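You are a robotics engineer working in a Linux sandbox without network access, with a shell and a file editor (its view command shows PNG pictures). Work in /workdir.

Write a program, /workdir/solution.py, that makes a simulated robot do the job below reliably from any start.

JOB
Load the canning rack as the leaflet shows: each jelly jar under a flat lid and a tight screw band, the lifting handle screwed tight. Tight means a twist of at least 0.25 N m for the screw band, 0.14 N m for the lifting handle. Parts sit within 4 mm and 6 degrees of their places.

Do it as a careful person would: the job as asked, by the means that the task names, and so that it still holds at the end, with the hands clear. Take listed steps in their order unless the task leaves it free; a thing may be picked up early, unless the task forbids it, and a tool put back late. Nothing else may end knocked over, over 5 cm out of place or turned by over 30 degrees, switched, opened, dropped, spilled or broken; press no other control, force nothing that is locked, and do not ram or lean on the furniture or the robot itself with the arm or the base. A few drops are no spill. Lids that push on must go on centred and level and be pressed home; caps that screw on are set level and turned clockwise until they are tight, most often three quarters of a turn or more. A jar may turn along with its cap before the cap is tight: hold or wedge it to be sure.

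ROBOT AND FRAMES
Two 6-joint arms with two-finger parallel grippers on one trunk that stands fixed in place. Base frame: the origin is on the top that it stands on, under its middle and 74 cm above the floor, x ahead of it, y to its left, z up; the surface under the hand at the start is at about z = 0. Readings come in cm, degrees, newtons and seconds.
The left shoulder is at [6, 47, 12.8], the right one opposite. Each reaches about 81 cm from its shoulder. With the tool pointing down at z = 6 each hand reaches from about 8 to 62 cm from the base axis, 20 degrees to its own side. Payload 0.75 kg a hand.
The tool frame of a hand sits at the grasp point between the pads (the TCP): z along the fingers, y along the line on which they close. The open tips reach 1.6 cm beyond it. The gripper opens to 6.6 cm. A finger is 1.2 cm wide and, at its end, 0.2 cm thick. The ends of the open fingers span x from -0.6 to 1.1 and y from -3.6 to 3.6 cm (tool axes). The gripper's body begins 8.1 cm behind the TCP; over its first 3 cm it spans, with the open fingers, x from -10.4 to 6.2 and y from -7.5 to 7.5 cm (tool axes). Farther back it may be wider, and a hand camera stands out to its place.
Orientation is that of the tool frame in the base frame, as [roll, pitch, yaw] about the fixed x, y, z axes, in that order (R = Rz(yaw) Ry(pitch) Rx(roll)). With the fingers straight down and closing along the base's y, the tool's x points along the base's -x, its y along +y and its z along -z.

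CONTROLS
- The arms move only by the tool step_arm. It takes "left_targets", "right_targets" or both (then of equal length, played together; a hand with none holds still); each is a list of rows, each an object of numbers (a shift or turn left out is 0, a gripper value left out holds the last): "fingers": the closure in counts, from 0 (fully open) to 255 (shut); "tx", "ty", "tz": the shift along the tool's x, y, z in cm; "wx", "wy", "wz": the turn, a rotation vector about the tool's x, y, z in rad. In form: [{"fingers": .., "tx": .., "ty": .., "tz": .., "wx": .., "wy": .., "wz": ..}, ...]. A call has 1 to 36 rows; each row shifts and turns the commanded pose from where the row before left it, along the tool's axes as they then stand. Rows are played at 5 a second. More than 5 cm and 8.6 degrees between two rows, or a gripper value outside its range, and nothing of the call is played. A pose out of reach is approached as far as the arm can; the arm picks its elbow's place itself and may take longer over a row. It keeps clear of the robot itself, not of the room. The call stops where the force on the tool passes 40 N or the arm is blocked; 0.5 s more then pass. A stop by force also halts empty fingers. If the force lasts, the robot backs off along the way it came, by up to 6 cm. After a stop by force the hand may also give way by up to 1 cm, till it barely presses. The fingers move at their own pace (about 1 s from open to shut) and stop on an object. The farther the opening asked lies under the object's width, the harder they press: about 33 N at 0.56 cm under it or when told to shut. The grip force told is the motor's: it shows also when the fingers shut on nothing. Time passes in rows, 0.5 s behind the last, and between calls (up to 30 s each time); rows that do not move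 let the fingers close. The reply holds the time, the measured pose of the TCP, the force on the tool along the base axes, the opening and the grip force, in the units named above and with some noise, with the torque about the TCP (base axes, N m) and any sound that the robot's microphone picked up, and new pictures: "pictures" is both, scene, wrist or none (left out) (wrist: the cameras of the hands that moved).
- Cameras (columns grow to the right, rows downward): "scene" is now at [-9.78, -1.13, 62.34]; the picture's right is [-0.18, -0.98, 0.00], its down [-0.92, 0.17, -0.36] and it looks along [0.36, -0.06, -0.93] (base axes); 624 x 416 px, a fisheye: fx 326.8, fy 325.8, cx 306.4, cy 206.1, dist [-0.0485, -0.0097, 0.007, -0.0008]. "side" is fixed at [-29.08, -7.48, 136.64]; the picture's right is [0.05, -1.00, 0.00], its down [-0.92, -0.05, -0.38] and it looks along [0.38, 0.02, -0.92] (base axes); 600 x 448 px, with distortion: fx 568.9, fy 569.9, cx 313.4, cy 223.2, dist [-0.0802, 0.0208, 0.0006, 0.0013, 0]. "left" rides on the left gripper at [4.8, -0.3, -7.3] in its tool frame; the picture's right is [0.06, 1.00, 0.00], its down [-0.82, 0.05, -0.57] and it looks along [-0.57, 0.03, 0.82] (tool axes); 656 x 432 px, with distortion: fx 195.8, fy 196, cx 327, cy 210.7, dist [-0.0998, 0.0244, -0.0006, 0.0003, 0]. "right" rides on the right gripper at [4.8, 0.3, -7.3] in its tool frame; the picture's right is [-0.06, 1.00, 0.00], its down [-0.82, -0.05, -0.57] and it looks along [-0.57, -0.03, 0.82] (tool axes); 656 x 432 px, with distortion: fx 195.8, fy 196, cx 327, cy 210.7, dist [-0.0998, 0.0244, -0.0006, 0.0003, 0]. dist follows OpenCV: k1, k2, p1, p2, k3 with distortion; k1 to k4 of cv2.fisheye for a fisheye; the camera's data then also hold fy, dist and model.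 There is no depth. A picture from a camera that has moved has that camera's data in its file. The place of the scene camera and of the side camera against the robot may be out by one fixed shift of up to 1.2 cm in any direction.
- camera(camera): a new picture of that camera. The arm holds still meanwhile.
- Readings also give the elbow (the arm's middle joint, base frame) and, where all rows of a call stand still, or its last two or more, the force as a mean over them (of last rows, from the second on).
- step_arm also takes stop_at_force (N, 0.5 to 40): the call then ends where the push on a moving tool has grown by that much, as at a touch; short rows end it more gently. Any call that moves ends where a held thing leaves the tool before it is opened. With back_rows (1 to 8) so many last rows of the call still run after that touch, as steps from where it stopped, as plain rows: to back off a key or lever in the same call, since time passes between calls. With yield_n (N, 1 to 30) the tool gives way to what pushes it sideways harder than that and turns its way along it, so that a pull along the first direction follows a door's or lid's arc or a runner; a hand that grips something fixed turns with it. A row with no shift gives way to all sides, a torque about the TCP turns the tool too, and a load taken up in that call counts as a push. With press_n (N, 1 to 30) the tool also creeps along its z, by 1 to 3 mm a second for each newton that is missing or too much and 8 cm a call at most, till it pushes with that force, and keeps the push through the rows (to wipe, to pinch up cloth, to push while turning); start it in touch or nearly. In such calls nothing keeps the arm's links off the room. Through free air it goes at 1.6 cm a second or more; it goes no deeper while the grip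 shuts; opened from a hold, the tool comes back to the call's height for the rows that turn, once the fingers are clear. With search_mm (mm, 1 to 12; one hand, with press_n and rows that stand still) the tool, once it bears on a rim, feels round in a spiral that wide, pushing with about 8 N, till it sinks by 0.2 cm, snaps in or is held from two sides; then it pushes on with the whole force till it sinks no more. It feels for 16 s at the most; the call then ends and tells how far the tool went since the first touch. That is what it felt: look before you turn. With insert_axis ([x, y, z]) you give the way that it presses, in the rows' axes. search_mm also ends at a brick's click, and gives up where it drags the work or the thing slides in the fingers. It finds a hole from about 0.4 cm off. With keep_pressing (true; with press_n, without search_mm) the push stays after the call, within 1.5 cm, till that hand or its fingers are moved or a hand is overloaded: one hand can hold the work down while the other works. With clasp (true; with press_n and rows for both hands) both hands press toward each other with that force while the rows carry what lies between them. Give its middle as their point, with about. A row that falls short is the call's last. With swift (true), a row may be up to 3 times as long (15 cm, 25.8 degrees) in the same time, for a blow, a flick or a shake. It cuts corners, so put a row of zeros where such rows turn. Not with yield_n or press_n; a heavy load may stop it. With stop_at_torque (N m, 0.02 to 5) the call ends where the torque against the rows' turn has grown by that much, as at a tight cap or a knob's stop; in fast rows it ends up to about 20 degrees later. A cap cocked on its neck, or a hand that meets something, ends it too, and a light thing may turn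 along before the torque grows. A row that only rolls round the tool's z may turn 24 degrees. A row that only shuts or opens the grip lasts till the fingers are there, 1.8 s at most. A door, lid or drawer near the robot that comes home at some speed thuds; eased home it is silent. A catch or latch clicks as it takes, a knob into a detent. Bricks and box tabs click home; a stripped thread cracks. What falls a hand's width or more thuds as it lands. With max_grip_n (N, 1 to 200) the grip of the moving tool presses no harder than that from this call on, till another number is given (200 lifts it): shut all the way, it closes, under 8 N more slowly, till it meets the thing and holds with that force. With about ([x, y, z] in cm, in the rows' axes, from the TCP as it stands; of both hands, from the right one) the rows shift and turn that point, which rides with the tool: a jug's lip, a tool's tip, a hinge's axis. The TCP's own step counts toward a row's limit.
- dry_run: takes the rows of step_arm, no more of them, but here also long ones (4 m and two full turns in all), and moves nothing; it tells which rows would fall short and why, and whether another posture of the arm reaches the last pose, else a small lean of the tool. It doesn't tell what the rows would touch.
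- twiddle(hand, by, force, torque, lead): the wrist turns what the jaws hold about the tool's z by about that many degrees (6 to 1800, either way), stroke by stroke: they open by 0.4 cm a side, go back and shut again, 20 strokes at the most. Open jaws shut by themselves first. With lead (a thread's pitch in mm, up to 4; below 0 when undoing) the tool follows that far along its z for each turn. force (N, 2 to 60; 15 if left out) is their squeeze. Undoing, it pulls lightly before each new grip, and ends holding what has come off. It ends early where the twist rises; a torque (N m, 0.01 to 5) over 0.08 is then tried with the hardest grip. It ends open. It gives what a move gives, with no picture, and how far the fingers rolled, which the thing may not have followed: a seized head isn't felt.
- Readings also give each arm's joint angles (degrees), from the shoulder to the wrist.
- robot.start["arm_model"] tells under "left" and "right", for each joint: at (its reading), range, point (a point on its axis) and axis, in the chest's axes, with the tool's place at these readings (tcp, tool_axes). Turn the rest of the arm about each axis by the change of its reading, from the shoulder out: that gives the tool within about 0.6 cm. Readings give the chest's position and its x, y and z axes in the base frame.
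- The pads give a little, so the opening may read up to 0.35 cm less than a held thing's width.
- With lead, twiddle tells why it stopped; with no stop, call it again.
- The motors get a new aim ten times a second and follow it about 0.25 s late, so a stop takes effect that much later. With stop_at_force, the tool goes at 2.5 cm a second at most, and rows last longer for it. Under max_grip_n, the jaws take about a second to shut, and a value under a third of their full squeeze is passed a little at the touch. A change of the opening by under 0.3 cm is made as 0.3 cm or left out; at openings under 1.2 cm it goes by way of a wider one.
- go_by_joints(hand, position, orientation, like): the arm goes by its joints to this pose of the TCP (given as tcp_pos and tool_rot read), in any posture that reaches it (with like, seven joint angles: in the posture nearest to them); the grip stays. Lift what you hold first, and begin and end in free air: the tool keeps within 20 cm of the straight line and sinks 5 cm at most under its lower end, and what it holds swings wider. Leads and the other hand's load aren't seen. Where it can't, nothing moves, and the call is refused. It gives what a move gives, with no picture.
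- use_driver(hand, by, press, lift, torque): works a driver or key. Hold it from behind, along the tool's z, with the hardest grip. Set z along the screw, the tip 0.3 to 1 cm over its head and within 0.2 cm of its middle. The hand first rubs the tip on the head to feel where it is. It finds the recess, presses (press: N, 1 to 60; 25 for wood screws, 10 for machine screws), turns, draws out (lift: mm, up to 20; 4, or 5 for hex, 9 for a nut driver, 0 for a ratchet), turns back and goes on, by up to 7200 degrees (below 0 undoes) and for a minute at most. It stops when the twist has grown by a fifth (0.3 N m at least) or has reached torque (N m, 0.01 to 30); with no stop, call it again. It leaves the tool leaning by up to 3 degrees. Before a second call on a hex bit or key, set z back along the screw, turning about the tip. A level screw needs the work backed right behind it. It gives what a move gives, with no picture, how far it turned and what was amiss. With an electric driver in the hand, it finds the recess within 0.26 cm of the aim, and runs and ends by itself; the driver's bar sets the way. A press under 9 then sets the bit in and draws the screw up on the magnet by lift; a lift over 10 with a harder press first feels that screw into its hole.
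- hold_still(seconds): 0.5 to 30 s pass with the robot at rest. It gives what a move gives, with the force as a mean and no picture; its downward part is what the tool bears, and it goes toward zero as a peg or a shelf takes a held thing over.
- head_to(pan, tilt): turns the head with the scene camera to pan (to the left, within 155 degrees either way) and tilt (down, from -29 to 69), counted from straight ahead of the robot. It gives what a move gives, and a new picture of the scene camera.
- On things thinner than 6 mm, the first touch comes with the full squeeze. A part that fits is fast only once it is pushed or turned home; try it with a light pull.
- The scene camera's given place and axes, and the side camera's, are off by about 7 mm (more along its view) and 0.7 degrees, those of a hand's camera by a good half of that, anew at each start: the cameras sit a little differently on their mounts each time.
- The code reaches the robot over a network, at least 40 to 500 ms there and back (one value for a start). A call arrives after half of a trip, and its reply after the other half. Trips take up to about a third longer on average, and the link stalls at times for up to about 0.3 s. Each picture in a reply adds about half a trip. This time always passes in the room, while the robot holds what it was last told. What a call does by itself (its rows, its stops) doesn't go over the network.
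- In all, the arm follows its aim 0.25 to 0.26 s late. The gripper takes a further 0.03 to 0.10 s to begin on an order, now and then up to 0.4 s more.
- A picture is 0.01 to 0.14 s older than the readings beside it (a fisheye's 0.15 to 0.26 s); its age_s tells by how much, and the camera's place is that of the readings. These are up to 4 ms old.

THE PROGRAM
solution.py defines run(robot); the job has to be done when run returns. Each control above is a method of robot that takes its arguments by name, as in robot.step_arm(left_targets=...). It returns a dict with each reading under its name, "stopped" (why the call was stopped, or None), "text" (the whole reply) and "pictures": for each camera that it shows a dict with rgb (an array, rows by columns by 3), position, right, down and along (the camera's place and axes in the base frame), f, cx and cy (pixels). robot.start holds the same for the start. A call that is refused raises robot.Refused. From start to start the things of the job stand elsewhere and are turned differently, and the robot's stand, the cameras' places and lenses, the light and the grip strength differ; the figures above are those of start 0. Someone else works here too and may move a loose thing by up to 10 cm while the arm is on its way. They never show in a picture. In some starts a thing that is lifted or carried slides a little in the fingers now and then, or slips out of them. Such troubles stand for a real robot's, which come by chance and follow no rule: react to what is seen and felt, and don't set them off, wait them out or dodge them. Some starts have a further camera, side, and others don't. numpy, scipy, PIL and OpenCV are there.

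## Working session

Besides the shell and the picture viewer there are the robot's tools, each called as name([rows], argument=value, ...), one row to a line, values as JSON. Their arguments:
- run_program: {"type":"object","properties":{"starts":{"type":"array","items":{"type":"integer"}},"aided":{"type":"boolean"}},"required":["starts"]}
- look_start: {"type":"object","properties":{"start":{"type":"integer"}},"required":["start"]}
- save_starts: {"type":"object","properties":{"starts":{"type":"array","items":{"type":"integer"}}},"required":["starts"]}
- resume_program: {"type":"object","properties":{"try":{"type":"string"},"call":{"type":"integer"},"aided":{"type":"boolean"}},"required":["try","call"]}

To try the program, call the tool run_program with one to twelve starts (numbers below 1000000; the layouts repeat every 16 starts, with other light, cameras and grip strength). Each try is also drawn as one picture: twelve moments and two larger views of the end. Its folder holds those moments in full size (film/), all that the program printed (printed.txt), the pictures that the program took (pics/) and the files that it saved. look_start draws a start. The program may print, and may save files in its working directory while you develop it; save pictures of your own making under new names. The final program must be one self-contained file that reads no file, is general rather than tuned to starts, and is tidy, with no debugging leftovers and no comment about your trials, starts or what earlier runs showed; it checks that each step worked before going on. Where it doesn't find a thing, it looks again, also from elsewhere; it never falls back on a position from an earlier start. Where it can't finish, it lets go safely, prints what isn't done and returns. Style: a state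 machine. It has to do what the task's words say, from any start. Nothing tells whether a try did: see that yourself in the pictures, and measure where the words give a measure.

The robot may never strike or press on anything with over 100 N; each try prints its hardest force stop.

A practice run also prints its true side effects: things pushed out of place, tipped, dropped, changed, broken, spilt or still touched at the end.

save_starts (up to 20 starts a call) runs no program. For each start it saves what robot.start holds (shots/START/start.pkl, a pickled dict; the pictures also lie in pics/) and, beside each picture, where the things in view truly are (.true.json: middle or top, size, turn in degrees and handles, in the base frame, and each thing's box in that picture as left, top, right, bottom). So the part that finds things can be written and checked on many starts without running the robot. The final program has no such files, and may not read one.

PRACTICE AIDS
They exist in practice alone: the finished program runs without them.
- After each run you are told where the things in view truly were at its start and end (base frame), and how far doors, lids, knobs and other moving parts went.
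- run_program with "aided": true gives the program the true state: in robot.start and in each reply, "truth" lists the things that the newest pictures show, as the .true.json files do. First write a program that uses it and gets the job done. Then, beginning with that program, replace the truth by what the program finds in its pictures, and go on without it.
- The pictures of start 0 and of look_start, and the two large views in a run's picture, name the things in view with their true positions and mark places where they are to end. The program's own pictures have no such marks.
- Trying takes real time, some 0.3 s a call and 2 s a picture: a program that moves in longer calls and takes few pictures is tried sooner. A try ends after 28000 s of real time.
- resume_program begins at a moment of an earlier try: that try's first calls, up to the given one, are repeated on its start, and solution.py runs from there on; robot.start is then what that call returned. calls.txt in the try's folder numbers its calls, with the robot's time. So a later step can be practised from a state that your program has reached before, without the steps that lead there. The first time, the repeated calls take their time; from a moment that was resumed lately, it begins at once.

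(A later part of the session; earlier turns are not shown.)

```bash
cd /workdir; cat src/e_room.py
```

```text
# ---------------------------------------------------------------- room to move

def block(front, rear, step):
    """Points on the skin of a block between two rectangles, each given as z, x0, x1, y0, y1."""
    points = []
    for t in np.linspace(0, 1, int(abs(front[0] - rear[0]) / step) + 2):
        z, x0, x1, y0, y1 = np.array(front) * (1 - t) + np.array(rear) * t
        xs, ys = (np.linspace(low, high, int((high - low) / step) + 2) for low, high in ((x0, x1), (y0, y1)))
        points += [(x, y, z) for x in xs for y in ys if t in (0, 1) or x in xs[[0, -1]] or y in ys[[0, -1]]]
    return np.array(points)


FINGER = np.r_[block((1.6, -0.28, 0.82, 0, 0.25), (-2.4, -1.6, 1.75, 0.3, 2.0), 0.6),
               block((-2.4, -1.6, 1.75, 0.3, 2.0), (-4.5, -2.5, 2.5, 0.4, 2.8), 1.1),
               block((-4.5, -2.5, 2.5, 0.4, 2.8), (-7.4, -2.2, 2.2, 0.4, 2.7), 1.5)]
BODY = np.r_[block((-7.4, -2.8, 2.8, -7.5, 7.5), (-10, -2.8, 2.8, -7.5, 7.5), 1.6),
             block((-7.1, 2.8, 6.2, -1.4, 1.4), (-9.4, 2.8, 6.2, -1.4, 1.4), 1.3),
             block((-8.6, -4.2, 1.5, -2.4, 2.4), (-13.5, -4.2, 1.5, -2.4, 2.4), 2.5),
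             block((-9.8, -11.3, -9, -2.6, 2.6), (-13.5, -9, -4, -2.6, 2.6), 1.5),
             block((-13.5, -3, 3, -3, 3), (-23, -3, 3, -3, 3), 2.5)]


@lru_cache
def hand_shape(opening):
    finger = FINGER + [0, opening / 2, 0]
    return np.r_[finger, finger * [1, -1, 1], BODY]


def arm_shape(arm, p, R, opening=FULL_OPENING):
    """Points on the skin of a hand in a pose, and of its forearm."""
    q = arm.model.joints(p, R)
    elbow = arm.shoulder + UPPER_ARM * (rot_z(q[0]) @ rot_y(q[1] + UPPER_BEND))[:, 2]
    forearm = np.linspace(p - HAND * R[:, 2], elbow, 10)[:, None] + 3.3 * CIRCLE @ (rot_z(q[0]) @ rot_y(q[1] + q[2])).T
    return np.r_[p + hand_shape(opening) @ R.T, forearm.reshape(-1, 3)]


def outline_of(thing):
    """Points round both ends and the middle of a part."""
    ring = thing.kind.radius * CIRCLE @ turn_onto(UP, thing.axis).T
    return np.concatenate([thing.p + thing.axis * thing.kind.height * t + ring for t in (0, 0.5, 1)])


def columns_of(thing):
    """Upright cylinders (x, y, radius, top) that enclose a part."""
    kind, tilt = thing.kind, np.sin(lean(thing.axis))
    along = np.linspace(kind.height, 0, int(kind.height * tilt / 1.5) + 1 + thing.astray)
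    return [(*point[:2], kind.radius, point[2] + kind.radius * tilt) for point in thing.p + along[:, None] * thing.axis]


def distance_to(points, columns):
    """The least distance, up to 4, of some points from some upright cylinders."""
    low, high = points.min(axis=0) - 4, points.max(axis=0) + 4
    centres, radii = columns[:, :2], columns[:, 2:3]
    near = columns[np.all((centres + radii > low[:2]) & (centres - radii < high[:2]), axis=1) & (columns[:, 3] > low[2])]
    beside = np.hypot(points[:, None, 0] - near[:, 0], points[:, None, 1] - near[:, 1]) - near[:, 2]
    return float(np.maximum(beside, points[:, None, 2] - near[:, 3]).min(initial=4.0))


def hold_of(kind, pitch=0.0):
    """How an upright part sits in a hand that takes it from above at this pitch, in the tool frame."""
    axis = facing(0, pitch).T @ UP
    return Thing(kind, [kind.offset, 0, PAD_Z] - axis * (kind.grip - PAD_Z), axis)


def pose_for(load, point, heading):
    """The pose of a hand whose load stands upright with its underside at point."""
    R = facing(heading)
    R = turn_onto(R @ load.axis, UP) @ R
    return point - R @ load.p, R


def entry_of(kind, p, R):
    """Where the fingers of a grip from above are drawn back just clear of the part."""
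    return p + R[:, 2] * (kind.height - kind.grip + TIP + 0.7) / R[2, 2]


def side_pose(point, heading, elevation):
    """The pose in which the pads pinch point, the fingers coming in along heading and sloping down."""
    R = facing(heading, elevation - np.pi / 2)
    return point - R @ [PAD_X, 0, PAD_Z], R


def way_in(p, R):
    """The poses by which a slanting hand comes to a grip: high behind it, behind it, at it."""
    return [(p - 6 * R[:, 2] + 8 * UP, R), (p - 6 * R[:, 2], R), (p - 3 * R[:, 2], R), (p, R)]


def pinches(thing):
    """All ways to pinch a part: the point between the pads, the hand's directions across and along, and the width."""
    kind, level = thing.kind, unit(np.cross(thing.axis, UP) + [1e-9, 0, 0])
    for outward in (from_vector(thing.axis * turn) @ level for turn in np.arange(0, 360, 15) * DEG):
        for height, width, least, most in ANY_GRIPS[kind] if abs(outward[2]) < 0.3 else ():
            for slant in (slant for slant in range(-174, 181, 6) if least <= abs(slant) <= most):
                yield thing.p + height * thing.axis, outward, from_vector(outward * slant * DEG) @ -thing.axis, width
        for across in (thing.axis, -thing.axis) if kind in (LID, BAND) and abs(thing.axis[2]) < 0.6 else ():
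            yield thing.middle + (kind.radius - 0.7) * outward, across, -outward, kind.height


def laying(load):
    """How a load is laid on the table as upright as the hand allows: the tilt that is left in degrees, the direction
    in the tool frame that then points up, and the height of the TCP."""
    turn, outline = unit(to_vector(turn_onto(load.axis, -UP)) + 1e-9), outline_of(load)
    for tilt in (0, *TOPPLING) if load.kind in (LID, BAND) else (0, 90):
        up = from_vector(turn * tilt * DEG) @ load.axis
        resting, clear = -(outline @ up).min(), 0.6 - (BODY @ up).min()
        if clear - resting < 2.3 * (tilt in TOPPLING) and up[2] < 0:
            return tilt, up, max(resting, clear)
    return 180, -UP, outline[:, 2].max()


def laid(load, point, heading):
    """The pose of a hand as it lays its load on point."""
    _, up, height = laying(load)
    R = turn_onto(facing(heading) @ up, UP) @ facing(heading)
    return at_height(point - R @ load.middle, height), R


def any_grips(thing):
    """Poses in which a hand could take a part however it lies, with their widths; those that help most come first."""
    floor, grips = max(outline_of(thing)[:, 2].min(), 0) + (-0.2 if thing.kind is LID else 0.2), []
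    for point, across, along, width in pinches(thing):
        if lean(-along) < 72 * DEG:
            R = np.c_[np.cross(across, along), across, along]
            p = point - R @ [PAD_X, 0, 0.8]
            short = floor - p[2] - (hand_shape(opening_for(width)) @ R[2]).min()
            if short < 0.85:
                p = p + max(short, 0) * UP
                tilt, up, _ = laying(thing.relative(p, R))
                cost = tilt / 60 + 1.5 * (tilt > 70) + 0.5 * (lean(-along) ** 2 + lean(-up) ** 2) + 4 * abs(across[2])
                grips.append((cost + 0.5 * (width == thing.kind.height), p, R, width))
    return sorted(grips, key=lambda grip: grip[0])


def opening_for(width):
    return min(width + 1.4, FULL_OPENING)


def approach(thing, p, R):
    """The poses by which a hand comes to a part however it lies: above, then just clear of it."""
    entry = p - (thing.kind.radius + 1.8) * R[:, 2]
    return at_height(entry, max(entry[2] + 4, 13)), entry


class Room:
    """What stands on the table and in the rack, and how the hands get at it."""

    MAST = [(0, 0, 5.6, 5.5), (0, 0, 4.3, 13), (-2, 0, 3.2, 35), (-6, 0, 4, 60)]

    def __init__(self, calibration, arms):
        self.calibration, self.arms = calibration, arms
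        self.scenery, self.things, self.guesses, self.racked = [], [], [], {}
        self.phantoms, self.mishaps, self.upset = [], [], set()

    # ------------------------------------------------------------ what is where

    def place(self, number):
        return self.calibration.rack if number == STUD else self.calibration.cup(number)

    def record(self, number, thing):
        self.racked[thing.kind, number] = thing.relative(self.calibration.rack, rot_z(self.calibration.rack_turn))

    def part(self, kind, number):
        return self.racked[kind, number].carried(self.calibration.rack, rot_z(self.calibration.rack_turn))

    def parts(self):
        return self.things + [self.part(*key) for key in self.racked]

    def loose(self, kind):
        return [thing for thing in self.things if thing.kind is kind]

    def empty(self, kind):
        return [number for number in kind.places if (kind, number) not in self.racked]

    def due(self, kind):
        """How many parts of a kind must still be on the table."""
        return max(len(self.empty(kind)) - sum(arm.load is not None and arm.load.kind is kind for arm in self.arms), 0)

    def missing(self):
        return [kind for kind in LEAFLET_ORDER if len(self.loose(kind)) < self.due(kind)]

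    def find(self, view, centre, half):
        """What looks like parts that are still due in a view, leaving out the robot, the rack and the leaflet."""
        rack, blind = self.calibration.rack, view.blind.copy()
        screens = self.MAST[:2] + [(*rack[:2], PLATE_R + 0.5, CUP_Z)] + [column for column in self.scenery if column[3] > 1]
        screens += [column for key in self.racked for column in columns_of(self.part(*key))]
        for x, y, _ in (arm.shoulder for arm in self.arms):
            screens += [(x, y, 10.8, 2), (x, y, 6, 9), (x, y, 3.5, 16), (x - 12, y, 6, 6), (x - 17, y, 6, 6)]
        for x, y, radius, top in screens:
            view.hide(np.r_[radius * CIRCLE, radius * CIRCLE + top * UP] + [x, y, 0])
        found, view.blind = find_things(view, centre, half), blind
        return [thing for thing in found
                if self.due(thing.kind) and all(gap(thing.middle, screen) > screen[2] + 0.5 for screen in screens)]

    def update(self, found, doubted):
        """Takes in the parts found in a view; doubted ones that were not found stay only while some are missing."""
        for thing in doubted:
            thing.score, thing.looks = 0.0, 0
        things = found + [thing for thing in self.things
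                          if all(gap(thing.middle, new.middle) > (4 if new.kind is thing.kind else 2.5) for new in found)]
        self.things = sorted(things, key=lambda thing: -bool(thing.looks) - thing.score)
        self.things = [thing for kind in LEAFLET_ORDER for thing in self.loose(kind)[:self.due(kind)]]

    def survey(self, view):
        """Takes stock from a view of the whole table."""
        self.scenery = find_scenery(view, self.calibration.rack)
        for arm in self.arms:
            view.hide(arm.p + 1.15 * hand_shape(FULL_OPENING) @ arm.R.T)
        self.guesses = self.find(view, np.add(TABLE_HIGH, TABLE_LOW) / 2, np.subtract(TABLE_HIGH, TABLE_LOW) / 2 + 4)
        found = [thing for thing in distinct(self.guesses) if thing.score > LEAST_GUESS[thing.kind]
                 and not any(other.kind is thing.kind and gap(other.middle, thing.middle) < 2 for other in self.phantoms)]
        self.update(found, self.things)

    def refresh(self, view, centre):
        """Measures the loose parts round centre in the view of a hand, and returns them."""
        known = [thing for thing in self.things if gap(thing.middle, centre) < 14 and view.shows(thing)]
        self.guesses = self.find(view, centre, 18)
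        located = [(locate(view, guess), guess in known) for guess in self.guesses + known]
        seen = distinct(thing for thing, expected in located if thing and (expected or thing.score > 0.76))
        self.update(seen, known)
        return [thing for thing in seen if thing in self.things]

    def suspects(self, kind):
        """Where the last view hinted at a part of a kind that is not accounted for."""
        guesses = [guess for guess in self.guesses if guess.kind is kind and guess.score > 0.45 * LEAST_GUESS[kind]
                   and all(gap(guess.middle, thing.middle) > 3 for thing in self.things)]
        return [guess.middle for guess in distinct(guesses)[:3]]

    def screen(self, view):
        """Tells a view what the parts in the rack hide from it."""
        view.screens = [(x, y, radius - 0.1, top - 0.3) for key in self.racked for x, y, radius, top in columns_of(self.part(*key))]
        return view

    def examine(self, views, kind, centre, leniency):
        """Takes in the parts of a kind that views from all round centre show, however they lie."""
        racked, loose = [self.part(*key) for key in self.racked if key[0] is kind], []
        for thing in find_anyhow([self.screen(view) for view in views], kind, centre, leniency):
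            number = min(kind.places, key=lambda number: gap(self.place(number), thing.p))
            if number in self.empty(kind) and self.is_seated(thing, number):
                self.record(number, Thing(kind, thing.p))
            elif all(np.linalg.norm(thing.middle - other.middle) > (4 if kind is JAR else 1.2) for other in racked):
                thing.looks = thing.looks if gap(thing.middle, centre) < 4.5 else 1
                loose.append(self.at_rest(thing))
        self.update(loose, [])

    def is_seated(self, thing, number):
        kind = thing.kind
        if kind in BELOW and (BELOW[kind], number) not in self.racked:
            return False
        axis = self.part(JAR, number).p if kind in BELOW else self.place(number)
        return (lean(thing.axis) < 6 * DEG and gap(thing.p, axis) < (0.3 if kind is LID else 0.6)
                and SEAT_Z[kind] - 0.4 < thing.p[2] < TOUCH_Z[kind] + 0.3)

    def at_rest(self, thing):
        """A part put exactly as it rests on the table or on a peg, if it nearly is so; else it is astray."""
        kind, neighbour = thing.kind, distance_to(outline_of(thing) * [1, 1, 0], self.columns(thing.middle)) <= 0
        slack = 6 if neighbour and thing.middle[2] > kind.height / 2 else 14
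        rests = [(UP, z + kind.height / 2) for z in (LID_RESTS if kind is LID else [0])] + [(-UP, kind.height / 2)]
        rests += [(unit(thing.axis * [1, 1, 0] + 1e-9), kind.radius)] * (kind in (JAR, HANDLE))
        for axis, z in rests if gap(thing.middle, self.calibration.rack) > PLATE_R + 1 else ():
            if axis @ thing.axis > np.cos(slack * DEG) and abs(thing.middle[2] - z) < 0.25 + slack / 50:
                return thing.moved(at_height(thing.middle, z), axis)
        thing.astray = True
        return thing

    # ------------------------------------------------------------ what is in the way

    def columns(self, ignore=None):
        """All that is in the way, but for the parts round the point ignore."""
        rack = self.calibration.rack
        columns = self.MAST + self.scenery + [(*rack[:2], PLATE_R, PLATE_Z), (*rack[:2], 0.9, STUD_Z)]
        columns += [(*self.place(number)[:2], CUP_R + 0.2, CUP_Z) for number in CUPS]
        columns += [(*arm.shoulder[:2], *size) for arm in self.arms for size in ((10.2, 2.5), (8.5, 21))]
        for thing in self.parts():
            if ignore is None or gap(thing.middle, ignore) > 2:
                columns += columns_of(thing)
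        return np.array(columns)

    def ceiling(self):
        """The height above which a hand passes over all parts, even over a lost one that lies on others."""
        lost = any(kind in self.upset for kind in self.missing())
        return max([JAR.height + PLATE_Z + 5.5 * lost] + [column[3] for thing in self.parts() for column in columns_of(thing)])

    def clearance(self, arm, poses, ignore=None, load=None, opening=FULL_OPENING):
        """How close an arm, and a load given in the frame of its hand, come to anything in these poses."""
        columns, least = self.columns(ignore), np.inf
        for p, R in poses:
            shape = arm_shape(arm, p, R, opening)
            shape = shape if load is None else np.r_[shape, outline_of(load.carried(p, R))]
            least = min(least, distance_to(shape, columns), p[2] + (BODY @ R[2]).min(), max(WALL_Y - np.abs(shape[:, 1]).max(), 0.3))
        return least

    def dislike(self, p, R):
        """How much a pose is like those that a hand was bound for when something went wrong."""
        return sum(np.exp(-(angle_between(R, other_R) / (25 * DEG)) ** 2)
                   for other_p, other_R in self.mishaps if gap(p, other_p) < 9)

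    # ------------------------------------------------------------ plans

    def overreach(self, shift):
        """How far the places of the rack, once it is shifted, lie beyond easy reach."""
        return max(min(gap(self.place(number) + shift, arm.shoulder) for arm in self.arms)
                   - (STUD_REACH if number == STUD else CUP_REACH) for number in (*CUPS, STUD))

    def plan_shift(self):
        """The least shift that brings the empty rack within reach; None if there is no need or no room for one."""
        if self.racked or self.overreach(0) < 0.8:
            return None
        rack, others = self.calibration.rack, self.scenery + [column for thing in self.things for column in columns_of(thing)]
        shifts = (length * towards(turn * DEG) for length in np.arange(1, 8, 0.5) for turn in range(0, 360, 10))
        return next((shift for shift in shifts if self.overreach(shift) < 0 and all(
            gap(rack + shift, other) > min(PLATE_R + other[2] + 0.5, gap(rack, other)) for other in others)), None)

    def plan_heading(self, arm, load, point, liked=0.0, spare=0.0):
        """Score and heading of the best pose in which a load stands at point; liked counts from the arm's bearing."""
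        options, bearing = [], arm.bearing(point)
        for turn in np.arange(-165, 166, 15) * DEG:
            p, R = pose_for(load, point, bearing + turn)
            entry = entry_of(load.kind, p, R)
            if arm.reaches(p, R) and arm.reaches(entry + spare * towards(bearing), R):
                room = self.clearance(arm, [(p, R), (entry, R), (entry + 5 * UP, R)], point)
                if room > 0.2 + spare / 2:
                    options.append((min(room, 2.5) - 0.3 * abs(turn - liked) - self.dislike(p, R), bearing + turn))
        return max(options, default=None)

    def can_grip(self, arm, thing, spare=0.5):
        """Whether the hand can take a part with its fingers straight down."""
        return self.plan_heading(arm, hold_of(thing.kind), thing.p, spare=spare) is not None

    def plan_grip(self, arm, thing, liked=0.0):
        """The pose in which to take an upright part from above, leaning only if there is little room."""
        options = []
        for pitch in np.array([0, 10, -10, 20, -20, 28, -28]) * DEG:
            hold = hold_of(thing.kind, pitch)
            plan = self.plan_heading(arm, hold, thing.p, liked, spare=0.5 if pitch else 0)
            if plan:
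                options.append((plan[0] - 3 * abs(pitch) - bool(pitch), pose_for(hold, thing.p, plan[1])))
                if options[-1][0] > 0.3:
                    break
        return max(options, key=lambda option: option[0])[1] if options else None

    def free_spots(self, kind, arms):
        """Places on the table for a part within reach of these arms, the roomiest first."""
        columns = self.columns()
        spots = np.mgrid[4:42:1.0, -45:45:1.0].reshape(2, -1).T
        radii = np.array([np.linalg.norm(spots - arm.shoulder[:2], axis=1) for arm in arms])
        room = (np.linalg.norm(spots[:, None] - columns[:, :2], axis=2) - columns[:, 2]
                - np.clip(columns[:, 3] - 3, 0, 6) * 0.3).min(axis=1) - kind.radius
        score = np.minimum(room, 9) - 0.3 * np.maximum(radii.max(axis=0) - 48, 0) - 0.3 * np.maximum(12 - spots[:, 0], 0)
        usable = (room > 0.5) & (radii.min(axis=0) > 22) & (radii.max(axis=0) < 58)
        return [Thing(kind, at_height(spots[k], 0)) for k in np.argsort(-score) if usable[k]][:90]

    def plan_relay(self, arm, taker):
        """A spot, and a heading, at which arm sets its load down for taker."""
        for spot in self.free_spots(arm.load.kind, [arm, taker]):
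            plan = self.can_grip(taker, spot) and self.plan_heading(arm, arm.load, spot.p, spare=0.5)
            if plan:
                return spot, plan[1]
        return None

    def side_grips(self, arm, point, headings, elevations, sweep):
        """Slanting grips on point that stay clear while turned by sweep either way: room, heading, elevation."""
        grips = []
        for heading in headings:
            for elevation in elevations:
                poses = [side_pose(point, heading - sweep, elevation)] + way_in(*side_pose(point, heading + sweep, elevation))
                if all(arm.reaches(*pose) for pose in poses):
                    grips.append((self.clearance(arm, poses, point), heading, elevation))
        return [grip for grip in grips if grip[0] > 0.3]

    def plan_two_hands(self, axis):
        """Which arm holds the jar at axis and which turns its band, each with its heading and elevation."""
        low, high, best = at_height(axis, HOLD_Z), at_height(axis, TURN_Z), (-np.inf, None)
        for holder, turner in (self.arms, self.arms[::-1]):
            holds = self.side_grips(holder, low, np.arange(0, 360, 10) * DEG, np.array([19, 23, 27, 32]) * DEG, 0)
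            turns = holds and self.side_grips(turner, high, turner.bearing(axis) + np.arange(-70, 71, 10) * DEG,
                                              np.array([45, 55, 65, 75]) * DEG, SWEEP)
            shapes = [arm_shape(holder, *side_pose(low, *hold[1:]), 5.8) for hold in holds]
            for turn_room, heading, elevation in turns:
                poses = [side_pose(high, heading + side, elevation) for side in (-SWEEP, SWEEP)]
                tree = cKDTree(np.concatenate([arm_shape(turner, *pose, 5.8) for pose in poses]))
                cost = 0.2 * abs(elevation - 58 * DEG) + 0.4 * self.dislike(*poses[1])
                for (hold_room, *hold), shape in zip(holds, shapes):
                    rooms = np.minimum([hold_room, turn_room, tree.query(shape, distance_upper_bound=3)[0].min() - 0.1], 2)
                    score = rooms.min() + 0.2 * rooms.mean() - cost - 0.4 * self.dislike(*side_pose(low, *hold))
                    if rooms.min() > 0.15 and score > best[0]:
                        best = score, ((holder, *hold), (turner, heading, elevation))
        return best[1]

    def plan_any_grip(self, thing):
        """The arm, pose and width with which to take a part however it lies."""
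        best = -np.inf, None
        for cost, p, R, width in any_grips(thing):
            above, entry = approach(thing, p, R)
            for arm in (arm for arm in self.arms if 1.5 - cost > best[0] and arm.reaches(p, R) and arm.reaches(entry, R)):
                ways = ([(p + 0.5 * UP, R)], [(point, R) for point in (p - 1.6 * R[:, 2], entry, above, p + 3 * UP, p + 8 * UP)])
                rooms = np.minimum([self.clearance(arm, way, thing.middle, opening=opening_for(width)) for way in ways], 1.5)
                score = rooms.mean() - 4 * max(0.15 - rooms.min(), 0) - cost - 1.5 * self.dislike(p, R) - 0.01 * gap(p, arm.shoulder)
                if rooms.min() > -0.25 and score > best[0]:
                    best = score, (arm, p, R, width)
        return best[1]

    def layings(self, arm, taker):
        """Spots, and headings, at which arm can lay down a load that it holds anyhow, for taker; the best first."""
        load = arm.load
        for spot in self.free_spots(load.kind, [arm, taker]):
            options = []
            for turn in np.arange(-165, 166, 15) * DEG if self.can_grip(taker, spot) else ():
                p, R = laid(load, spot.p, arm.bearing(spot.p) + turn)
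                poses = way_in(p, R) + [(p + 9 * UP, R)]
                if all(arm.reaches(*pose) for pose in poses):
                    room, q = self.clearance(arm, poses, load=load), arm.model.joints(p, R)
                    cost = 0.5 * abs(q[3]) + 0.1 * abs(q[5]) + 0.3 * q[4] + self.dislike(p, R)
                    options += [(min(room, 2) - cost, arm.bearing(spot.p) + turn)] if room > 0.5 else []
            yield from ((spot, heading) for _, heading in sorted(options, reverse=True))

    def plan_laying(self, arm, taker):
        """The best laying after which a part that cannot be stood up at once can be gripped in a better way."""
        tilt, fallback = laying(arm.load)[0], None
        for spot, heading in islice(self.layings(arm, taker), 50):
            thing, fallback = arm.load.carried(*laid(arm.load, spot.p, heading)), fallback or (spot, heading)
            grip = tilt >= 90 and self.plan_any_grip(thing)
            if tilt < 90 or (grip and laying(thing.relative(*grip[1:3]))[0] < tilt):
                return spot, heading
        return fallback
```

```bash
cd /workdir; cat src/f_job.py
```

```text
# ---------------------------------------------------------------- the job

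class Job:
    """The state machine: each state is a method that returns the next state."""

    def __init__(self, robot):
        self.robot = robot
        self.calibration = Calibration()
        self.arms = [Arm(robot, side, self.calibration) for side in ("left", "right")]
        self.room = Room(self.calibration, self.arms)
        self.calibrated, self.tight, self.rounds = set(), {}, Counter()
        self.arm = self.thing = self.number = self.unchecked = self.last_seen = None
        self.troubles = self.fumbles = self.searches = self.progress = self.idle = 0
        self.state = self.survey

    def step(self):
        try:
            self.state = self.state()
        except Exception as trouble:
            print(f"{self.state.__name__}: {trouble}")
            self.troubles, self.idle = self.troubles + 1, self.idle + 3
            self.room.mishaps += [arm.model.tool(arm.goal) for arm in self.arms]
            if self.thing is not None:
                self.room.upset.add(self.thing.kind)
                self.last_seen = self.arm.p if self.arm.load is None else self.arm.load.carried(self.arm.p, self.arm.R).middle
            self.state = self.recover
        self.idle += 1
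        if len(self.room.racked) + len(self.tight) > self.progress:
            self.progress, self.idle, self.searches = len(self.room.racked) + len(self.tight), 0, 0
            self.room.mishaps.clear()
        if self.state and self.idle > PATIENCE:
            self.state = self.give_up

    # ------------------------------------------------------------ getting about

    def other(self, arm):
        return self.arms[arm is self.arms[0]]

    def nearest(self, point):
        return min(self.arms, key=lambda arm: gap(arm.shoulder, point))

    def cruising_height(self, arm):
        depth = TIP if arm.load is None else max(TIP, -(outline_of(arm.load) @ arm.R[2]).min())
        return self.room.ceiling() + 1.5 + depth

    def room_along(self, arm, path):
        other, poses = self.other(arm), [arm.model.tool(q) for q in path]
        tree = cKDTree(arm_shape(other, other.p, other.R))
        between = min(tree.query(arm_shape(arm, *pose), distance_upper_bound=5)[0].min() for pose in poses)
        return min(self.room.clearance(arm, poses, load=arm.load), between - 1)

    def detours(self, arm, p, R):
        """Ways to a pose by way of a higher one nearer the shoulder."""
        ends = (arm.p, arm.R), (p, R)
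        bearings = [share * arm.bearing(end) for share in (1, 0.7) for end in (p, arm.p)]
        for radius, height, bearing, (end, turned) in product((35, 27, 20), (26, 36), bearings, ends):
            way = arm.swing(arm.polar(bearing, radius, height), rot_z(bearing - arm.bearing(end)) @ turned)
            if np.all(way[-1] > JOINT_LOW - 0.05) and np.all(way[-1] < JOINT_HIGH + 0.05):
                yield way + arm.swing(p, R, way[-1])

    def clearest(self, arm, ways, p, R):
        """The first of some ways to a pose, or of the detours, that has room enough, or else the one with the most."""
        best = -0.5, None
        for way in chain(ways, self.detours(arm, p, R)):
            room = self.room_along(arm, way)
            if room > min(1.4, self.room_along(arm, way[:1] + way[-1:]) - 0.3) and room > 0:
                return way
            best = max(best, (room, way), key=lambda option: option[0])
        if best[1] is None:
            raise Trouble(f"the {arm.side} hand finds no clear way")
        return best[1]

    def rise(self, arm, height):
        above = at_height(arm.p, height)
        if arm.p[2] < height - 0.5:
            arm.move(above, arm.eased(above, arm.R))

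    def travel(self, arm, p, R):
        """Takes a hand that points down up, over everything and down to a pose."""
        height = self.cruising_height(arm)
        self.rise(arm, height)
        over = at_height(p, max(p[2], height))
        R_over, detour = arm.eased(over, R), []
        for end, turned in ((arm.p, arm.R), (over, R)):
            point = arm.polar(arm.bearing(end), 30, max(end[2], 16))
            detour += arm.arc(point, turned, detour[-1] if detour else None)
        path = self.clearest(arm, [arm.arc(over, R_over), detour + arm.arc(over, R_over, detour[-1])], over, R_over)
        arm.follow(path + (arm.line(p, arm.eased(p, R), 1.5, path[-1]) if p[2] < over[2] else []))

    def swing(self, arm, p, R):
        """Changes between upright and slanting poses."""
        arm.follow(self.clearest(arm, [arm.swing(p, R)], p, R))

    def park(self, arm):
        p, R = arm.polar(0, 28, 22), facing(0)
        if lean(-arm.R[:, 2]) > 42 * DEG or abs(arm.q[3]) > 60 * DEG:
            self.rise(arm, 16)
            self.swing(arm, p, R)
        elif np.linalg.norm(arm.p - p) > 2 or angle_between(arm.R, R) > 10 * DEG:
            self.travel(arm, p, R)

    def take_over(self, arm):
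        self.park(self.other(arm))
        self.arm = arm
        return arm

    def withdraw(self, arm, distance, opening=FULL_OPENING):
        """Opens the hand and draws it back along its fingers."""
        arm.release(opening)
        arm.move(arm.p - distance * arm.R[:, 2], arm.R, step=0.8)

    # ------------------------------------------------------------ looking

    def scan(self, point):
        """Looks with the nearest hand for parts round a point of the table."""
        arm = self.take_over(self.nearest(point))
        bearing, radius = arm.bearing(point), gap(point, arm.shoulder)
        for reach in (radius - 8, radius - 18, radius - 28):
            p, R = arm.polar(bearing, np.clip(reach, 24, 48), 21), facing(bearing, 25 * DEG * (radius < 28))
            if self.room.clearance(arm, [(p, R)], load=arm.load) > 1.5:
                self.travel(arm, p, R)
                return self.room.refresh(arm.look(), point)
        return []

    def look_round(self, kind, point):
        """Looks at a place from all sides for parts of a kind, however they lie."""
        arm, views = self.take_over(self.nearest(point)), []
        height, inward = max(14, self.cruising_height(arm)), towards(heading_of([28, 0, 0] - point))
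        for turn in np.arange(150, -151, -60) * DEG * np.sign(wrap(arm.heading - arm.bearing(arm.p)) + 1e-9):
            way = towards(arm.bearing(point) + turn)
            for stand in (point - 3 * way + shift * inward for shift in (0, 3, 6, 10)):
                bearing, radius = arm.bearing(stand), gap(stand, arm.shoulder)
                p = arm.polar(bearing, np.clip(radius, 23.5 - 2.5 * np.cos(turn), 57), height)
                R = facing(bearing + np.clip(wrap(heading_of(point + way - p) - bearing), -160 * DEG, 160 * DEG))
                if self.room.clearance(arm, [(p, arm.eased(p, R))], load=arm.load) > 1:
                    self.travel(arm, p, R)
                    views.append(arm.look())
                    break
        if len(views) > 1:
            self.room.examine(views, kind, point, 0.05 * min(self.searches, 3))

    def hints(self, kind):
        """Places where a missing part may be, the likeliest first."""
        rack = self.calibration.rack
        yield from self.room.suspects(kind)
        if kind in self.room.upset:
            yield from [self.last_seen] if self.last_seen is not None else []
            yield from [rack] + [rack + 8 * towards(self.calibration.rack_turn + turn * DEG) for turn in range(0, 360, 60)]
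        for y in (0, 20, 40, 60, -20, -40, -60):
            for x in (2, 21, 40, 56):
                if kind in self.room.missing() and all(gap((x, y), arm.shoulder) > 12 for arm in self.arms):
                    self.scan(np.array([x, y, 0.0]))
                    yield from self.room.suspects(kind)

    def spot_again(self, arm, thing):
        """Measures a loose part where it was last seen; None if it is no longer there."""
        seen = self.room.refresh(arm.look(), thing.middle)
        return next((other for other in seen if other.kind is thing.kind and gap(other.middle, thing.middle) < 4), None)

    def view_place(self, arm, number):
        """Looks at a place of the rack from its outer side, so that nothing held hides it; also tells if the rack was seen."""
        def awkwardness(heading):
            beside = at_height(target + 4.5 * towards(heading), height)
            return 3 * (not arm.reaches(beside, facing(heading))) - min(gap(beside, self.calibration.rack), 10)

        target, height = self.room.place(number), self.cruising_height(arm) + 1.5
        for heading in sorted(arm.bearing(target) + np.array([160, -160, 120, -120, 80, -80, 40, -40, 0]) * DEG, key=awkwardness)[:6]:
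            p, R = at_height(self.room.place(number) + 4.5 * towards(heading), height), facing(heading)
            if self.room.clearance(arm, [(p, arm.eased(p, R))], load=arm.load) > 1:
                self.travel(arm, p, R)
                view = arm.look()
                self.calibration.loosen_rack(0.15, 0.5 * DEG)
                yield view, arm.check_rack(view)

    def see_part(self, arm, kind, number):
        """Measures a part in the rack and notes where it is; None if it isn't there."""
        for tries, (view, _) in enumerate(islice(self.view_place(arm, number), 3)):
            guess = Thing(kind, at_height(self.room.place(number), (TOUCH_Z[kind] + SEAT_Z[kind]) / 2))
            thing = measure(view, guess, spread=1.0 + 0.6 * tries)
            if thing is not None and (kind is LID or gap(thing.p, guess.p) < 0.7):
                self.room.record(number, thing)
                return thing
        return None

    def see_load(self, arm, view):
        if not arm.still_holds():
            raise Trouble(f"the {arm.load.kind.name} has left the fingers")
        arm.load = measure_held(view, arm.load, arm.p, arm.R)

    # ------------------------------------------------------------ gripping and setting down

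    def grip(self, arm, kind, p, R, width, slack=0.5):
        """Lines the hand up with a grip, goes in along the fingers and closes them."""
        arm.settle(p - R[:, 2] * ((p - arm.p) @ R[:, 2]), R, across=0.12, along=0.5)
        if arm.creep(p, R, R[:, 2], step=0.6) > slack:
            raise Trouble(f"the fingers met something at the {kind.name}")
        arm.close_on(kind, width)

    def lift(self, arm, thing):
        """Takes up a part that has just been gripped, and so drawn between the fingers."""
        load = thing.relative(arm.p, arm.R)
        crosswise = abs(load.axis[1]) < 0.7
        arm.load = posed_at(load.kind, load.middle * [1, 0, 1], unit(load.axis * [crosswise, not crosswise, crosswise]))
        self.fumbles = 0
        arm.move(arm.p + 2 * UP, arm.R, step=0.7)

    def set_down(self, arm, point, heading, entry):
        """Lowers the load onto point, lined up from the height entry on; if it catches, a little to either side."""
        self.travel(arm, *pose_for(arm.load, at_height(point, entry + 1.5), heading))
        for aim in [point, *(point + 0.2 * CIRCLE[[0, 6, 3, 9]])]:
            if arm.load.kind is not LID:
                self.see_load(arm, arm.look())
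            p, R = pose_for(arm.load, at_height(aim, entry + 0.5), heading)
            arm.move(p, R, step=0.5)
            arm.settle(p, R)
            if arm.creep(*pose_for(arm.load, aim - 0.1 * UP, heading), -UP, step=0.45) < 0.5:
                return
            arm.move(p + UP, R, step=0.5)
        raise Trouble(f"the {arm.load.kind.name} does not come down")

    def let_go(self, arm, kind):
        self.withdraw(arm, kind.height - kind.grip + TIP + 1)

    def wind_back(self, arm, kind, axis):
        """Grips a part that is being screwed on anew, crosswise to the last grip so as to centre it."""
        arm.release(min(kind.width + 1.5, FULL_OPENING))
        for roll in (270 * DEG, 0):
            arm.settle(at_height(axis, SEAT_Z[kind] + kind.grip + 0.2), facing(arm.heading), across=0.17, along=0.25)
            if roll:
                arm.relax()
                arm.roll_to(max(arm.aim[5] - roll, JOINT_LOW[5]))
        arm.close_on(kind, kind.width)

    # ------------------------------------------------------------ states: taking stock

    def survey(self):
        """Finds the rack, the loose parts and what else stands about, with the arms out of the way."""
        for arm in sorted(self.arms, key=lambda arm: -arm.sign * arm.p[1]):
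            self.park(arm)
        scene = View(self.robot.head_to(pan=(0, 12, -12)[self.troubles % 3], tilt=62)["pictures"]["scene"])
        rack, ready = find_rack(scene), len(self.calibrated) == 2
        if rack is None and not ready:
            raise Trouble("the rack is not to be seen")
        if rack is not None and gap(rack, self.calibration.rack) > 4:
            self.calibration.put_rack(rack)
        elif rack is not None and ready:
            scene.p += self.calibration.rack - rack
        self.room.survey(scene)
        if not ready:
            return self.calibrate
        return self.search if self.room.missing() else self.choose

    def calibrate(self):
        """Lets each hand look at the rack's holes and at its own fingers."""
        for arm in sorted(set(self.arms) - self.calibrated, key=lambda arm: gap(arm.shoulder, self.calibration.rack)):
            self.take_over(arm)
            views, sightings = [], 0
            for short, aside, z, turn, pitch in CALIBRATION_POSES:
                rack = self.calibration.rack
                bearing = arm.bearing(rack)
                p = arm.polar(bearing, min(gap(rack, arm.shoulder), 52) - short, z) + aside * towards(bearing + np.pi / 2)
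                self.travel(arm, p, facing(bearing + turn * DEG, pitch * DEG))
                views.append(arm.look())
                sightings += arm.check_rack(views[-1])
                if sightings >= 4 and arm.model.add_fingers(views, arm.opening):
                    self.calibrated.add(arm)
                    break
            else:
                raise Trouble(f"the {arm.side} hand does not see the rack well")
        return self.survey

    def search(self):
        """Looks with the hand cameras for the parts that the survey has missed."""
        for kind in self.room.missing():
            tried = []
            for point in self.hints(kind):
                if kind in self.room.missing() and all(gap(point, other) > 4 for other in tried):
                    tried.append(point)
                    self.look_round(kind, point)
        if self.room.missing():
            self.searches += 1
            self.room.upset.update(self.room.missing())
            self.room.phantoms.clear()
        return self.choose

    def inspect(self):
        """Checks the place of the rack that was last worked on."""
        kind, number = self.unchecked
        holder = next((arm for arm in self.arms if arm.load is not None), None)
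        seen = self.see_part(self.take_over(holder or self.nearest(self.room.place(number))), kind, number)
        self.unchecked, self.number = None, number
< truncated lines 294-356 >
...t):
            return self.examine
        if self.thing.astray or not able:
            return self.fetch_anyhow
        place = self.room.place(self.number)
        self.take_over(min(able, key=lambda arm: (arm not in setters[column], gap(arm.shoulder, place))))
        return self.fetch

    def examine(self):
        """Finds out exactly how the chosen part lies."""
        self.look_round(self.thing.kind, self.thing.middle)
        return self.lost_sight(self.thing)

    def lost_sight(self, thing):
        """The state to go on with after a part was not found where it was thought to be."""
        if thing in self.room.things:
            self.room.things.remove(thing)
        if all(gap(thing.middle, other.middle) > 4 for other in self.room.loose(thing.kind)):
            self.room.phantoms.append(thing)
            self.room.mishaps.append((self.arm.p, self.arm.R))
        return self.survey if self.room.missing() else self.choose

    # ------------------------------------------------------------ states: carrying

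    def draw_rack(self):
        """Slides the empty rack, by its stud, to where the hands reach all its places."""
        arm, shift = self.take_over(self.nearest(self.calibration.rack)), self.room.plan_shift()
        above = at_height(self.calibration.rack, self.cruising_height(arm) + 3)
        R = arm.eased(above, facing(arm.bearing(above)))
        self.travel(arm, above, R)
        if not arm.check_rack(arm.look()):
            raise Trouble("the rack is not to be seen")
        p = at_height(self.calibration.rack, RACK.grip - PAD_Z) - R @ [RACK.offset, 0, PAD_Z]
        arm.set_fingers(opening_for(RACK.width))
        arm.move(entry_of(RACK, p, R), R, step=1.0)
        self.grip(arm, RACK, p, R, RACK.width)
        arm.move(p + shift, R, step=0.5)
        self.calibration.put_rack(self.calibration.rack + shift)
        self.withdraw(arm, 10, opening_for(RACK.width))
        arm.release()
        arm.check_rack(arm.look())
        return self.survey

    def fetch(self):
        """Picks up the chosen part, after seeing it twice in the same place."""
        arm, thing, liked = self.arm, self.thing, 0.0
        for looks in range(6):
            pose = self.room.plan_grip(arm, thing, liked) if not thing.astray else None
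            if pose is None:
                return self.choose
            entry, liked = entry_of(thing.kind, *pose), wrap(heading_of(-pose[1][:, 0]) - arm.bearing(thing.p))
            if looks > 1 and gap(entry, arm.p) < 0.8 and angle_between(pose[1], arm.R) < 5 * DEG:
                break
            height = entry[2] if looks else max(entry[2] + 2, self.cruising_height(arm))
            self.travel(arm, at_height(entry, height), pose[1])
            before, thing = thing, self.spot_again(arm, thing)
            if thing is None:
                return self.lost_sight(before)
        else:
            raise Trouble(f"the hand does not get over the {thing.kind.name}")
        self.room.things.remove(thing)
        self.grip(arm, thing.kind, *pose, thing.kind.width)
        self.lift(arm, thing)
        arm.load.p[2] += max(TIP - arm.load.p[2], 0) * (thing.kind is LID)
        return self.deliver

    def deliver(self):
        """Decides where the held part goes."""
        arm, kind = self.arm, self.arm.load.kind
        if self.number not in self.room.empty(kind):
            self.number = self.room.empty(kind)[0]
        if lean(-arm.load.axis) > 32 * DEG:
            return self.lay_down
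        askew = lean(-arm.load.axis) > (4 if kind in SCREWED else 12) * DEG
        early = any(self.room.empty(other) for other in LEAFLET_ORDER[:LEAFLET_ORDER.index(kind)])
        if askew or early or self.fumbles > 1 or arm not in self.setters(kind, self.number):
            return self.relay
        return self.put_in_rack

    def taker(self, arm):
        """The hand that is to rack the part that arm holds."""
        return arm if arm in self.setters(arm.load.kind, self.number) else self.other(arm)

    def relay(self):
        """Sets the part down where the hand that is to rack it can take it straight from above."""
        arm, kind = self.arm, self.arm.load.kind
        plan = self.room.plan_relay(arm, self.taker(arm))
        if plan is None:
            raise Trouble(f"there is no room to pass the {kind.name} on")
        spot, heading = plan
        self.set_down(arm, spot.p, heading, 0.3)
        self.room.things.append(spot)
        self.let_go(arm, kind)
        return self.choose

    def put_in_rack(self):
        """Sets the held part on its place in the rack, after a fresh look at that place."""
        arm, kind, number = self.arm, self.arm.load.kind, self.number
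        below = BELOW.get(kind)
        for view, rack_seen in self.view_place(arm, number):
            self.see_load(arm, view)
            seen = below and measure(view, self.room.part(below, number))
            if seen or (rack_seen and not below):
                break
        else:
            self.unchecked = below and (below, number)
            raise Trouble(f"the place for the {kind.name} is not to be seen")
        point = at_height(seen.p if below else self.room.place(number), TOUCH_Z[kind])
        if below:
            self.room.record(number, seen)
        if kind is BAND and rack_seen:
            point = (point + at_height(self.room.part(JAR, number).p, TOUCH_Z[kind])) / 2
        liked = 160 * DEG if kind in SCREWED else wrap(arm.heading - arm.bearing(point))
        plan = self.room.plan_heading(arm, arm.load, point, liked, spare=-0.5)
        if plan is None:
            raise Trouble(f"the place for the {kind.name} is out of reach")
        self.unchecked = kind, number
        self.set_down(arm, point, plan[1], {JAR: CUP_Z, HANDLE: STUD_Z}.get(kind, TOUCH_Z[LID] + 0.3))
        self.room.record(number, Thing(kind, point))
        arm.load = None
        if kind in SCREWED:
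            return self.screw_band if kind is BAND else self.screw_handle
        self.let_go(arm, kind)
        return self.choose

    def fetch_anyhow(self):
        """Picks up a part that is astray or hard to get at, after seeing that it is still there."""
        thing = self.thing
        plan = self.room.plan_any_grip(thing)
        if plan is None:
            thing.looks = 1
            raise Trouble(f"the {thing.kind.name} cannot be gripped where it is")
        arm, p, R, width = plan
        above, entry = approach(thing, p, R)
        self.rise(self.take_over(arm), 17)
        self.swing(arm, above, arm.eased(above, R))
        arm.set_fingers(opening_for(width))
        arm.move(entry, R, step=1.0)
        seen = shifted(self.room.screen(arm.look()), thing, spread=0.5)
        if seen.score < 0.35:
            arm.release()
            self.park(arm)
            return self.lost_sight(thing)
        self.room.things.remove(thing)
        shift = (seen.p - thing.p) * (seen.score > 0.7)
        self.grip(arm, thing.kind, p + shift, R, width, slack=0.7)
        self.lift(arm, thing.moved(thing.middle + shift, thing.axis))
        return self.lay_down

    def lay_down(self):
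        """Lays the held part on a free spot as upright as the hand allows, to be taken from above after that."""
        arm = self.arm
        plan = self.room.plan_laying(arm, self.taker(arm)) or self.room.plan_laying(arm, arm)
        if plan is None:
            raise Trouble(f"there is no room to lay the {arm.load.kind.name} down")
        (spot, heading), tilt = plan, laying(arm.load)[0]
        p, R = laid(arm.load, spot.p, heading)
        self.rise(arm, 17)
        self.swing(arm, p + 9 * UP, R)
        arm.move(p + 3 * UP, R)
        if arm.load.kind is HANDLE and not tilt:
            self.see_load(arm, arm.look())
            p, R = laid(arm.load, spot.p, heading)
        arm.move(p + 1.2 * UP, R)
        arm.settle(p + 1.2 * UP, R, across=0.15)
        arm.creep(p - 0.5 * UP * (tilt not in TOPPLING), R, -UP, step=0.3)
        spot.astray = tilt > 0
        self.room.things.append(spot)
        self.room.mishaps += [(p, R)] * (tilt >= 90)
        self.withdraw(arm, 6)
        self.park(arm)
        return self.choose

    # ------------------------------------------------------------ states: screwing

    def take_hold(self):
        """Grips a band or the handle in the rack again, with the wrist wound back."""
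        arm, kind = self.take_over(self.nearest(self.thing.p)), self.thing.kind
        self.unchecked = kind, self.number
        plan = self.room.plan_heading(arm, hold_of(kind), self.thing.p, liked=160 * DEG, spare=-0.5)
        if plan is None:
            raise Trouble(f"the {kind.name} in the rack cannot be gripped")
        p, R = pose_for(hold_of(kind), self.thing.p, plan[1])
        self.travel(arm, entry_of(kind, p, R), R)
        self.grip(arm, kind, p, R, kind.width)
        return self.screw_band if kind is BAND else self.screw_handle

    def screw_band(self):
        """Runs a band down its thread with one hand, pressing so that the jar does not turn along."""
        arm, axis = self.arm, self.room.part(BAND, self.number).p
        self.rounds[self.number] += 1
        for stroke in range(3):
            if stroke:
                self.wind_back(arm, BAND, axis)
            for roll in np.linspace(arm.aim[5], JOINT_HIGH[5], 4)[1:]:
                arm.screw(axis, roll, 7.0)
        self.withdraw(arm, 2.5)
        return self.choose

    def tighten_band(self):
        """One hand holds the jar while the other twists its band tight."""
        number = self.number
        self.unchecked = BAND, number
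        band = self.see_part(self.take_over(self.nearest(self.room.place(number))), BAND, number)
        plan = band and self.room.plan_two_hands(band.p)
        if plan is None:
            raise Trouble("there is no way to hold the jar and its band")
        (holder, *hold), (turner, heading, elevation) = plan
        point, slips = at_height(band.p, TURN_Z), 0
        self.park(self.arm)
        self.reach_in(holder, JAR, *side_pose(at_height(band.p, HOLD_Z), *hold))
        self.reach_in(turner, BAND, *side_pose(point, heading + SWEEP, elevation))
        for sweeps in range(MAX_SWEEPS):
            if sweeps:
                turner.release()
                back = heading + np.linspace(-SWEEP, SWEEP, 4)[1:]
                turner.follow([turner.model.joints(*side_pose(point, turn, elevation)) for turn in back])
                self.grip(turner, BAND, *side_pose(point, heading + SWEEP, elevation), BAND.width)
            held, turned = self.twist_against(holder, turner, point, heading, elevation)
            slips += held + turned > 0.8 * (HOLDER_TWIST + TURNER_TWIST)
            if (held > HOLDER_TWIST and turned > TURNER_TWIST) or slips == 3:
                self.tight[BAND, number] = held
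                break
        for arm in (turner, holder):
            self.withdraw(arm, 6)
            self.park(arm)
        if (BAND, number) not in self.tight:
            raise Trouble("the band does not get tight")
        return self.choose

    def reach_in(self, arm, kind, p, R):
        high, behind, near, _ = way_in(p, R)
        self.swing(arm, *high)
        arm.move(*behind)
        arm.move(*near, step=1.0)
        self.grip(arm, kind, p, R, kind.width)

    def twist_against(self, holder, turner, point, heading, elevation):
        """One short sweep of the turning hand; the greatest twists that the two hands then feel against each other."""
        twists = []
        for turn in np.linspace(SWEEP, -SWEEP, 7)[1:]:
            holder.read(turner.follow([turner.model.joints(*side_pose(point, heading + turn, elevation))], 2, free=False))
            twists.append((-holder.twist, turner.twist))
            if -holder.twist > HOLDER_TWIST and turner.twist > TURNER_TWIST:
                return twists[-1]
        return max(twists, key=sum)

    def screw_handle(self):
        """Screws the handle onto the stud till the twist rises, then pressing so that the rack does not turn along."""
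        arm, axis, stiff = self.arm, self.room.place(STUD), 0
        for _ in range(MAX_HANDLE_STEPS):
            slid = arm.p[2] < SEAT_Z[HANDLE] + HANDLE.grip - 0.7
            if slid or arm.aim[5] > JOINT_HIGH[5] - 3 * DEG:
                self.wind_back(arm, HANDLE, axis)
            roll = min(arm.aim[5] + (7 if stiff else 14) * DEG, JOINT_HIGH[5])
            arm.screw(axis, roll, (FIRM_PRESS + stiff) * arm.squeeze / FULL_SQUEEZE if stiff else LIGHT_PRESS)
            stiff = stiff + 1 if arm.twist > 0.6 * HANDLE_TWIST else 0
            if arm.twist > HANDLE_TWIST or (stiff > 3 and arm.twist > 0.75 * HANDLE_TWIST):
                self.tight[HANDLE, STUD] = arm.twist
                self.withdraw(arm, 3.5)
                return self.choose
            if stiff > 5:
                break
        raise Trouble("the handle does not get tight")

    # ------------------------------------------------------------ states: ending, well or not

    def recover(self):
        """Frees the hands that carry nothing, then starts again from a fresh look at the table."""
        for arm in sorted(self.arms, key=lambda arm: -arm.p[2]):
            arm.relax()
            if arm.load is not None and arm.still_holds():
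                self.fumbles += 1
            elif arm.p[2] < self.room.ceiling() + TIP + 1 or arm.opening < FULL_OPENING - 0.3:
                self.withdraw(arm, 6 if lean(-arm.R[:, 2]) > 12 * DEG else 3)
                self.park(arm)
        return self.survey

    def finish(self):
        for arm in self.arms:
            self.park(arm)
        twists = ", ".join(f"{kind.name} {twist:.2f}" for (kind, _), twist in self.tight.items())
        print(f"The rack is loaded. Twists felt, in N m: {twists}.")

    def give_up(self):
        """Sets down what is held, clears the hands and tells what is left to do."""
        for arm in self.arms:
            for step in (self.set_aside, self.clear_hand):
                try:
                    step(arm)
                except Exception as trouble:
                    print(f"give_up: {trouble}")
        for kind in LEAFLET_ORDER:
            if self.room.empty(kind) or self.slack(kind):
                print(f"Not done: {kind.name}s: {len(self.room.empty(kind))} not in place, {len(self.slack(kind))} not tight.")

    def set_aside(self, arm):
        """Lowers a load, as it is held, onto a free spot of the table."""
        for spot in self.room.free_spots(arm.load.kind, [arm])[:1] if arm.load else ():
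            self.park(arm)
            R = facing(arm.bearing(spot.p))
            p = at_height(spot.p, -(outline_of(arm.load) @ R[2]).min())
            self.travel(arm, p + 1.5 * UP, R)
            arm.creep(p - 0.3 * UP, R, -UP, step=0.4)

    def clear_hand(self, arm):
        self.withdraw(arm, 4)
        self.park(arm)


def run(robot):
    job = Job(robot)
    while job.state:
        job.step()
```

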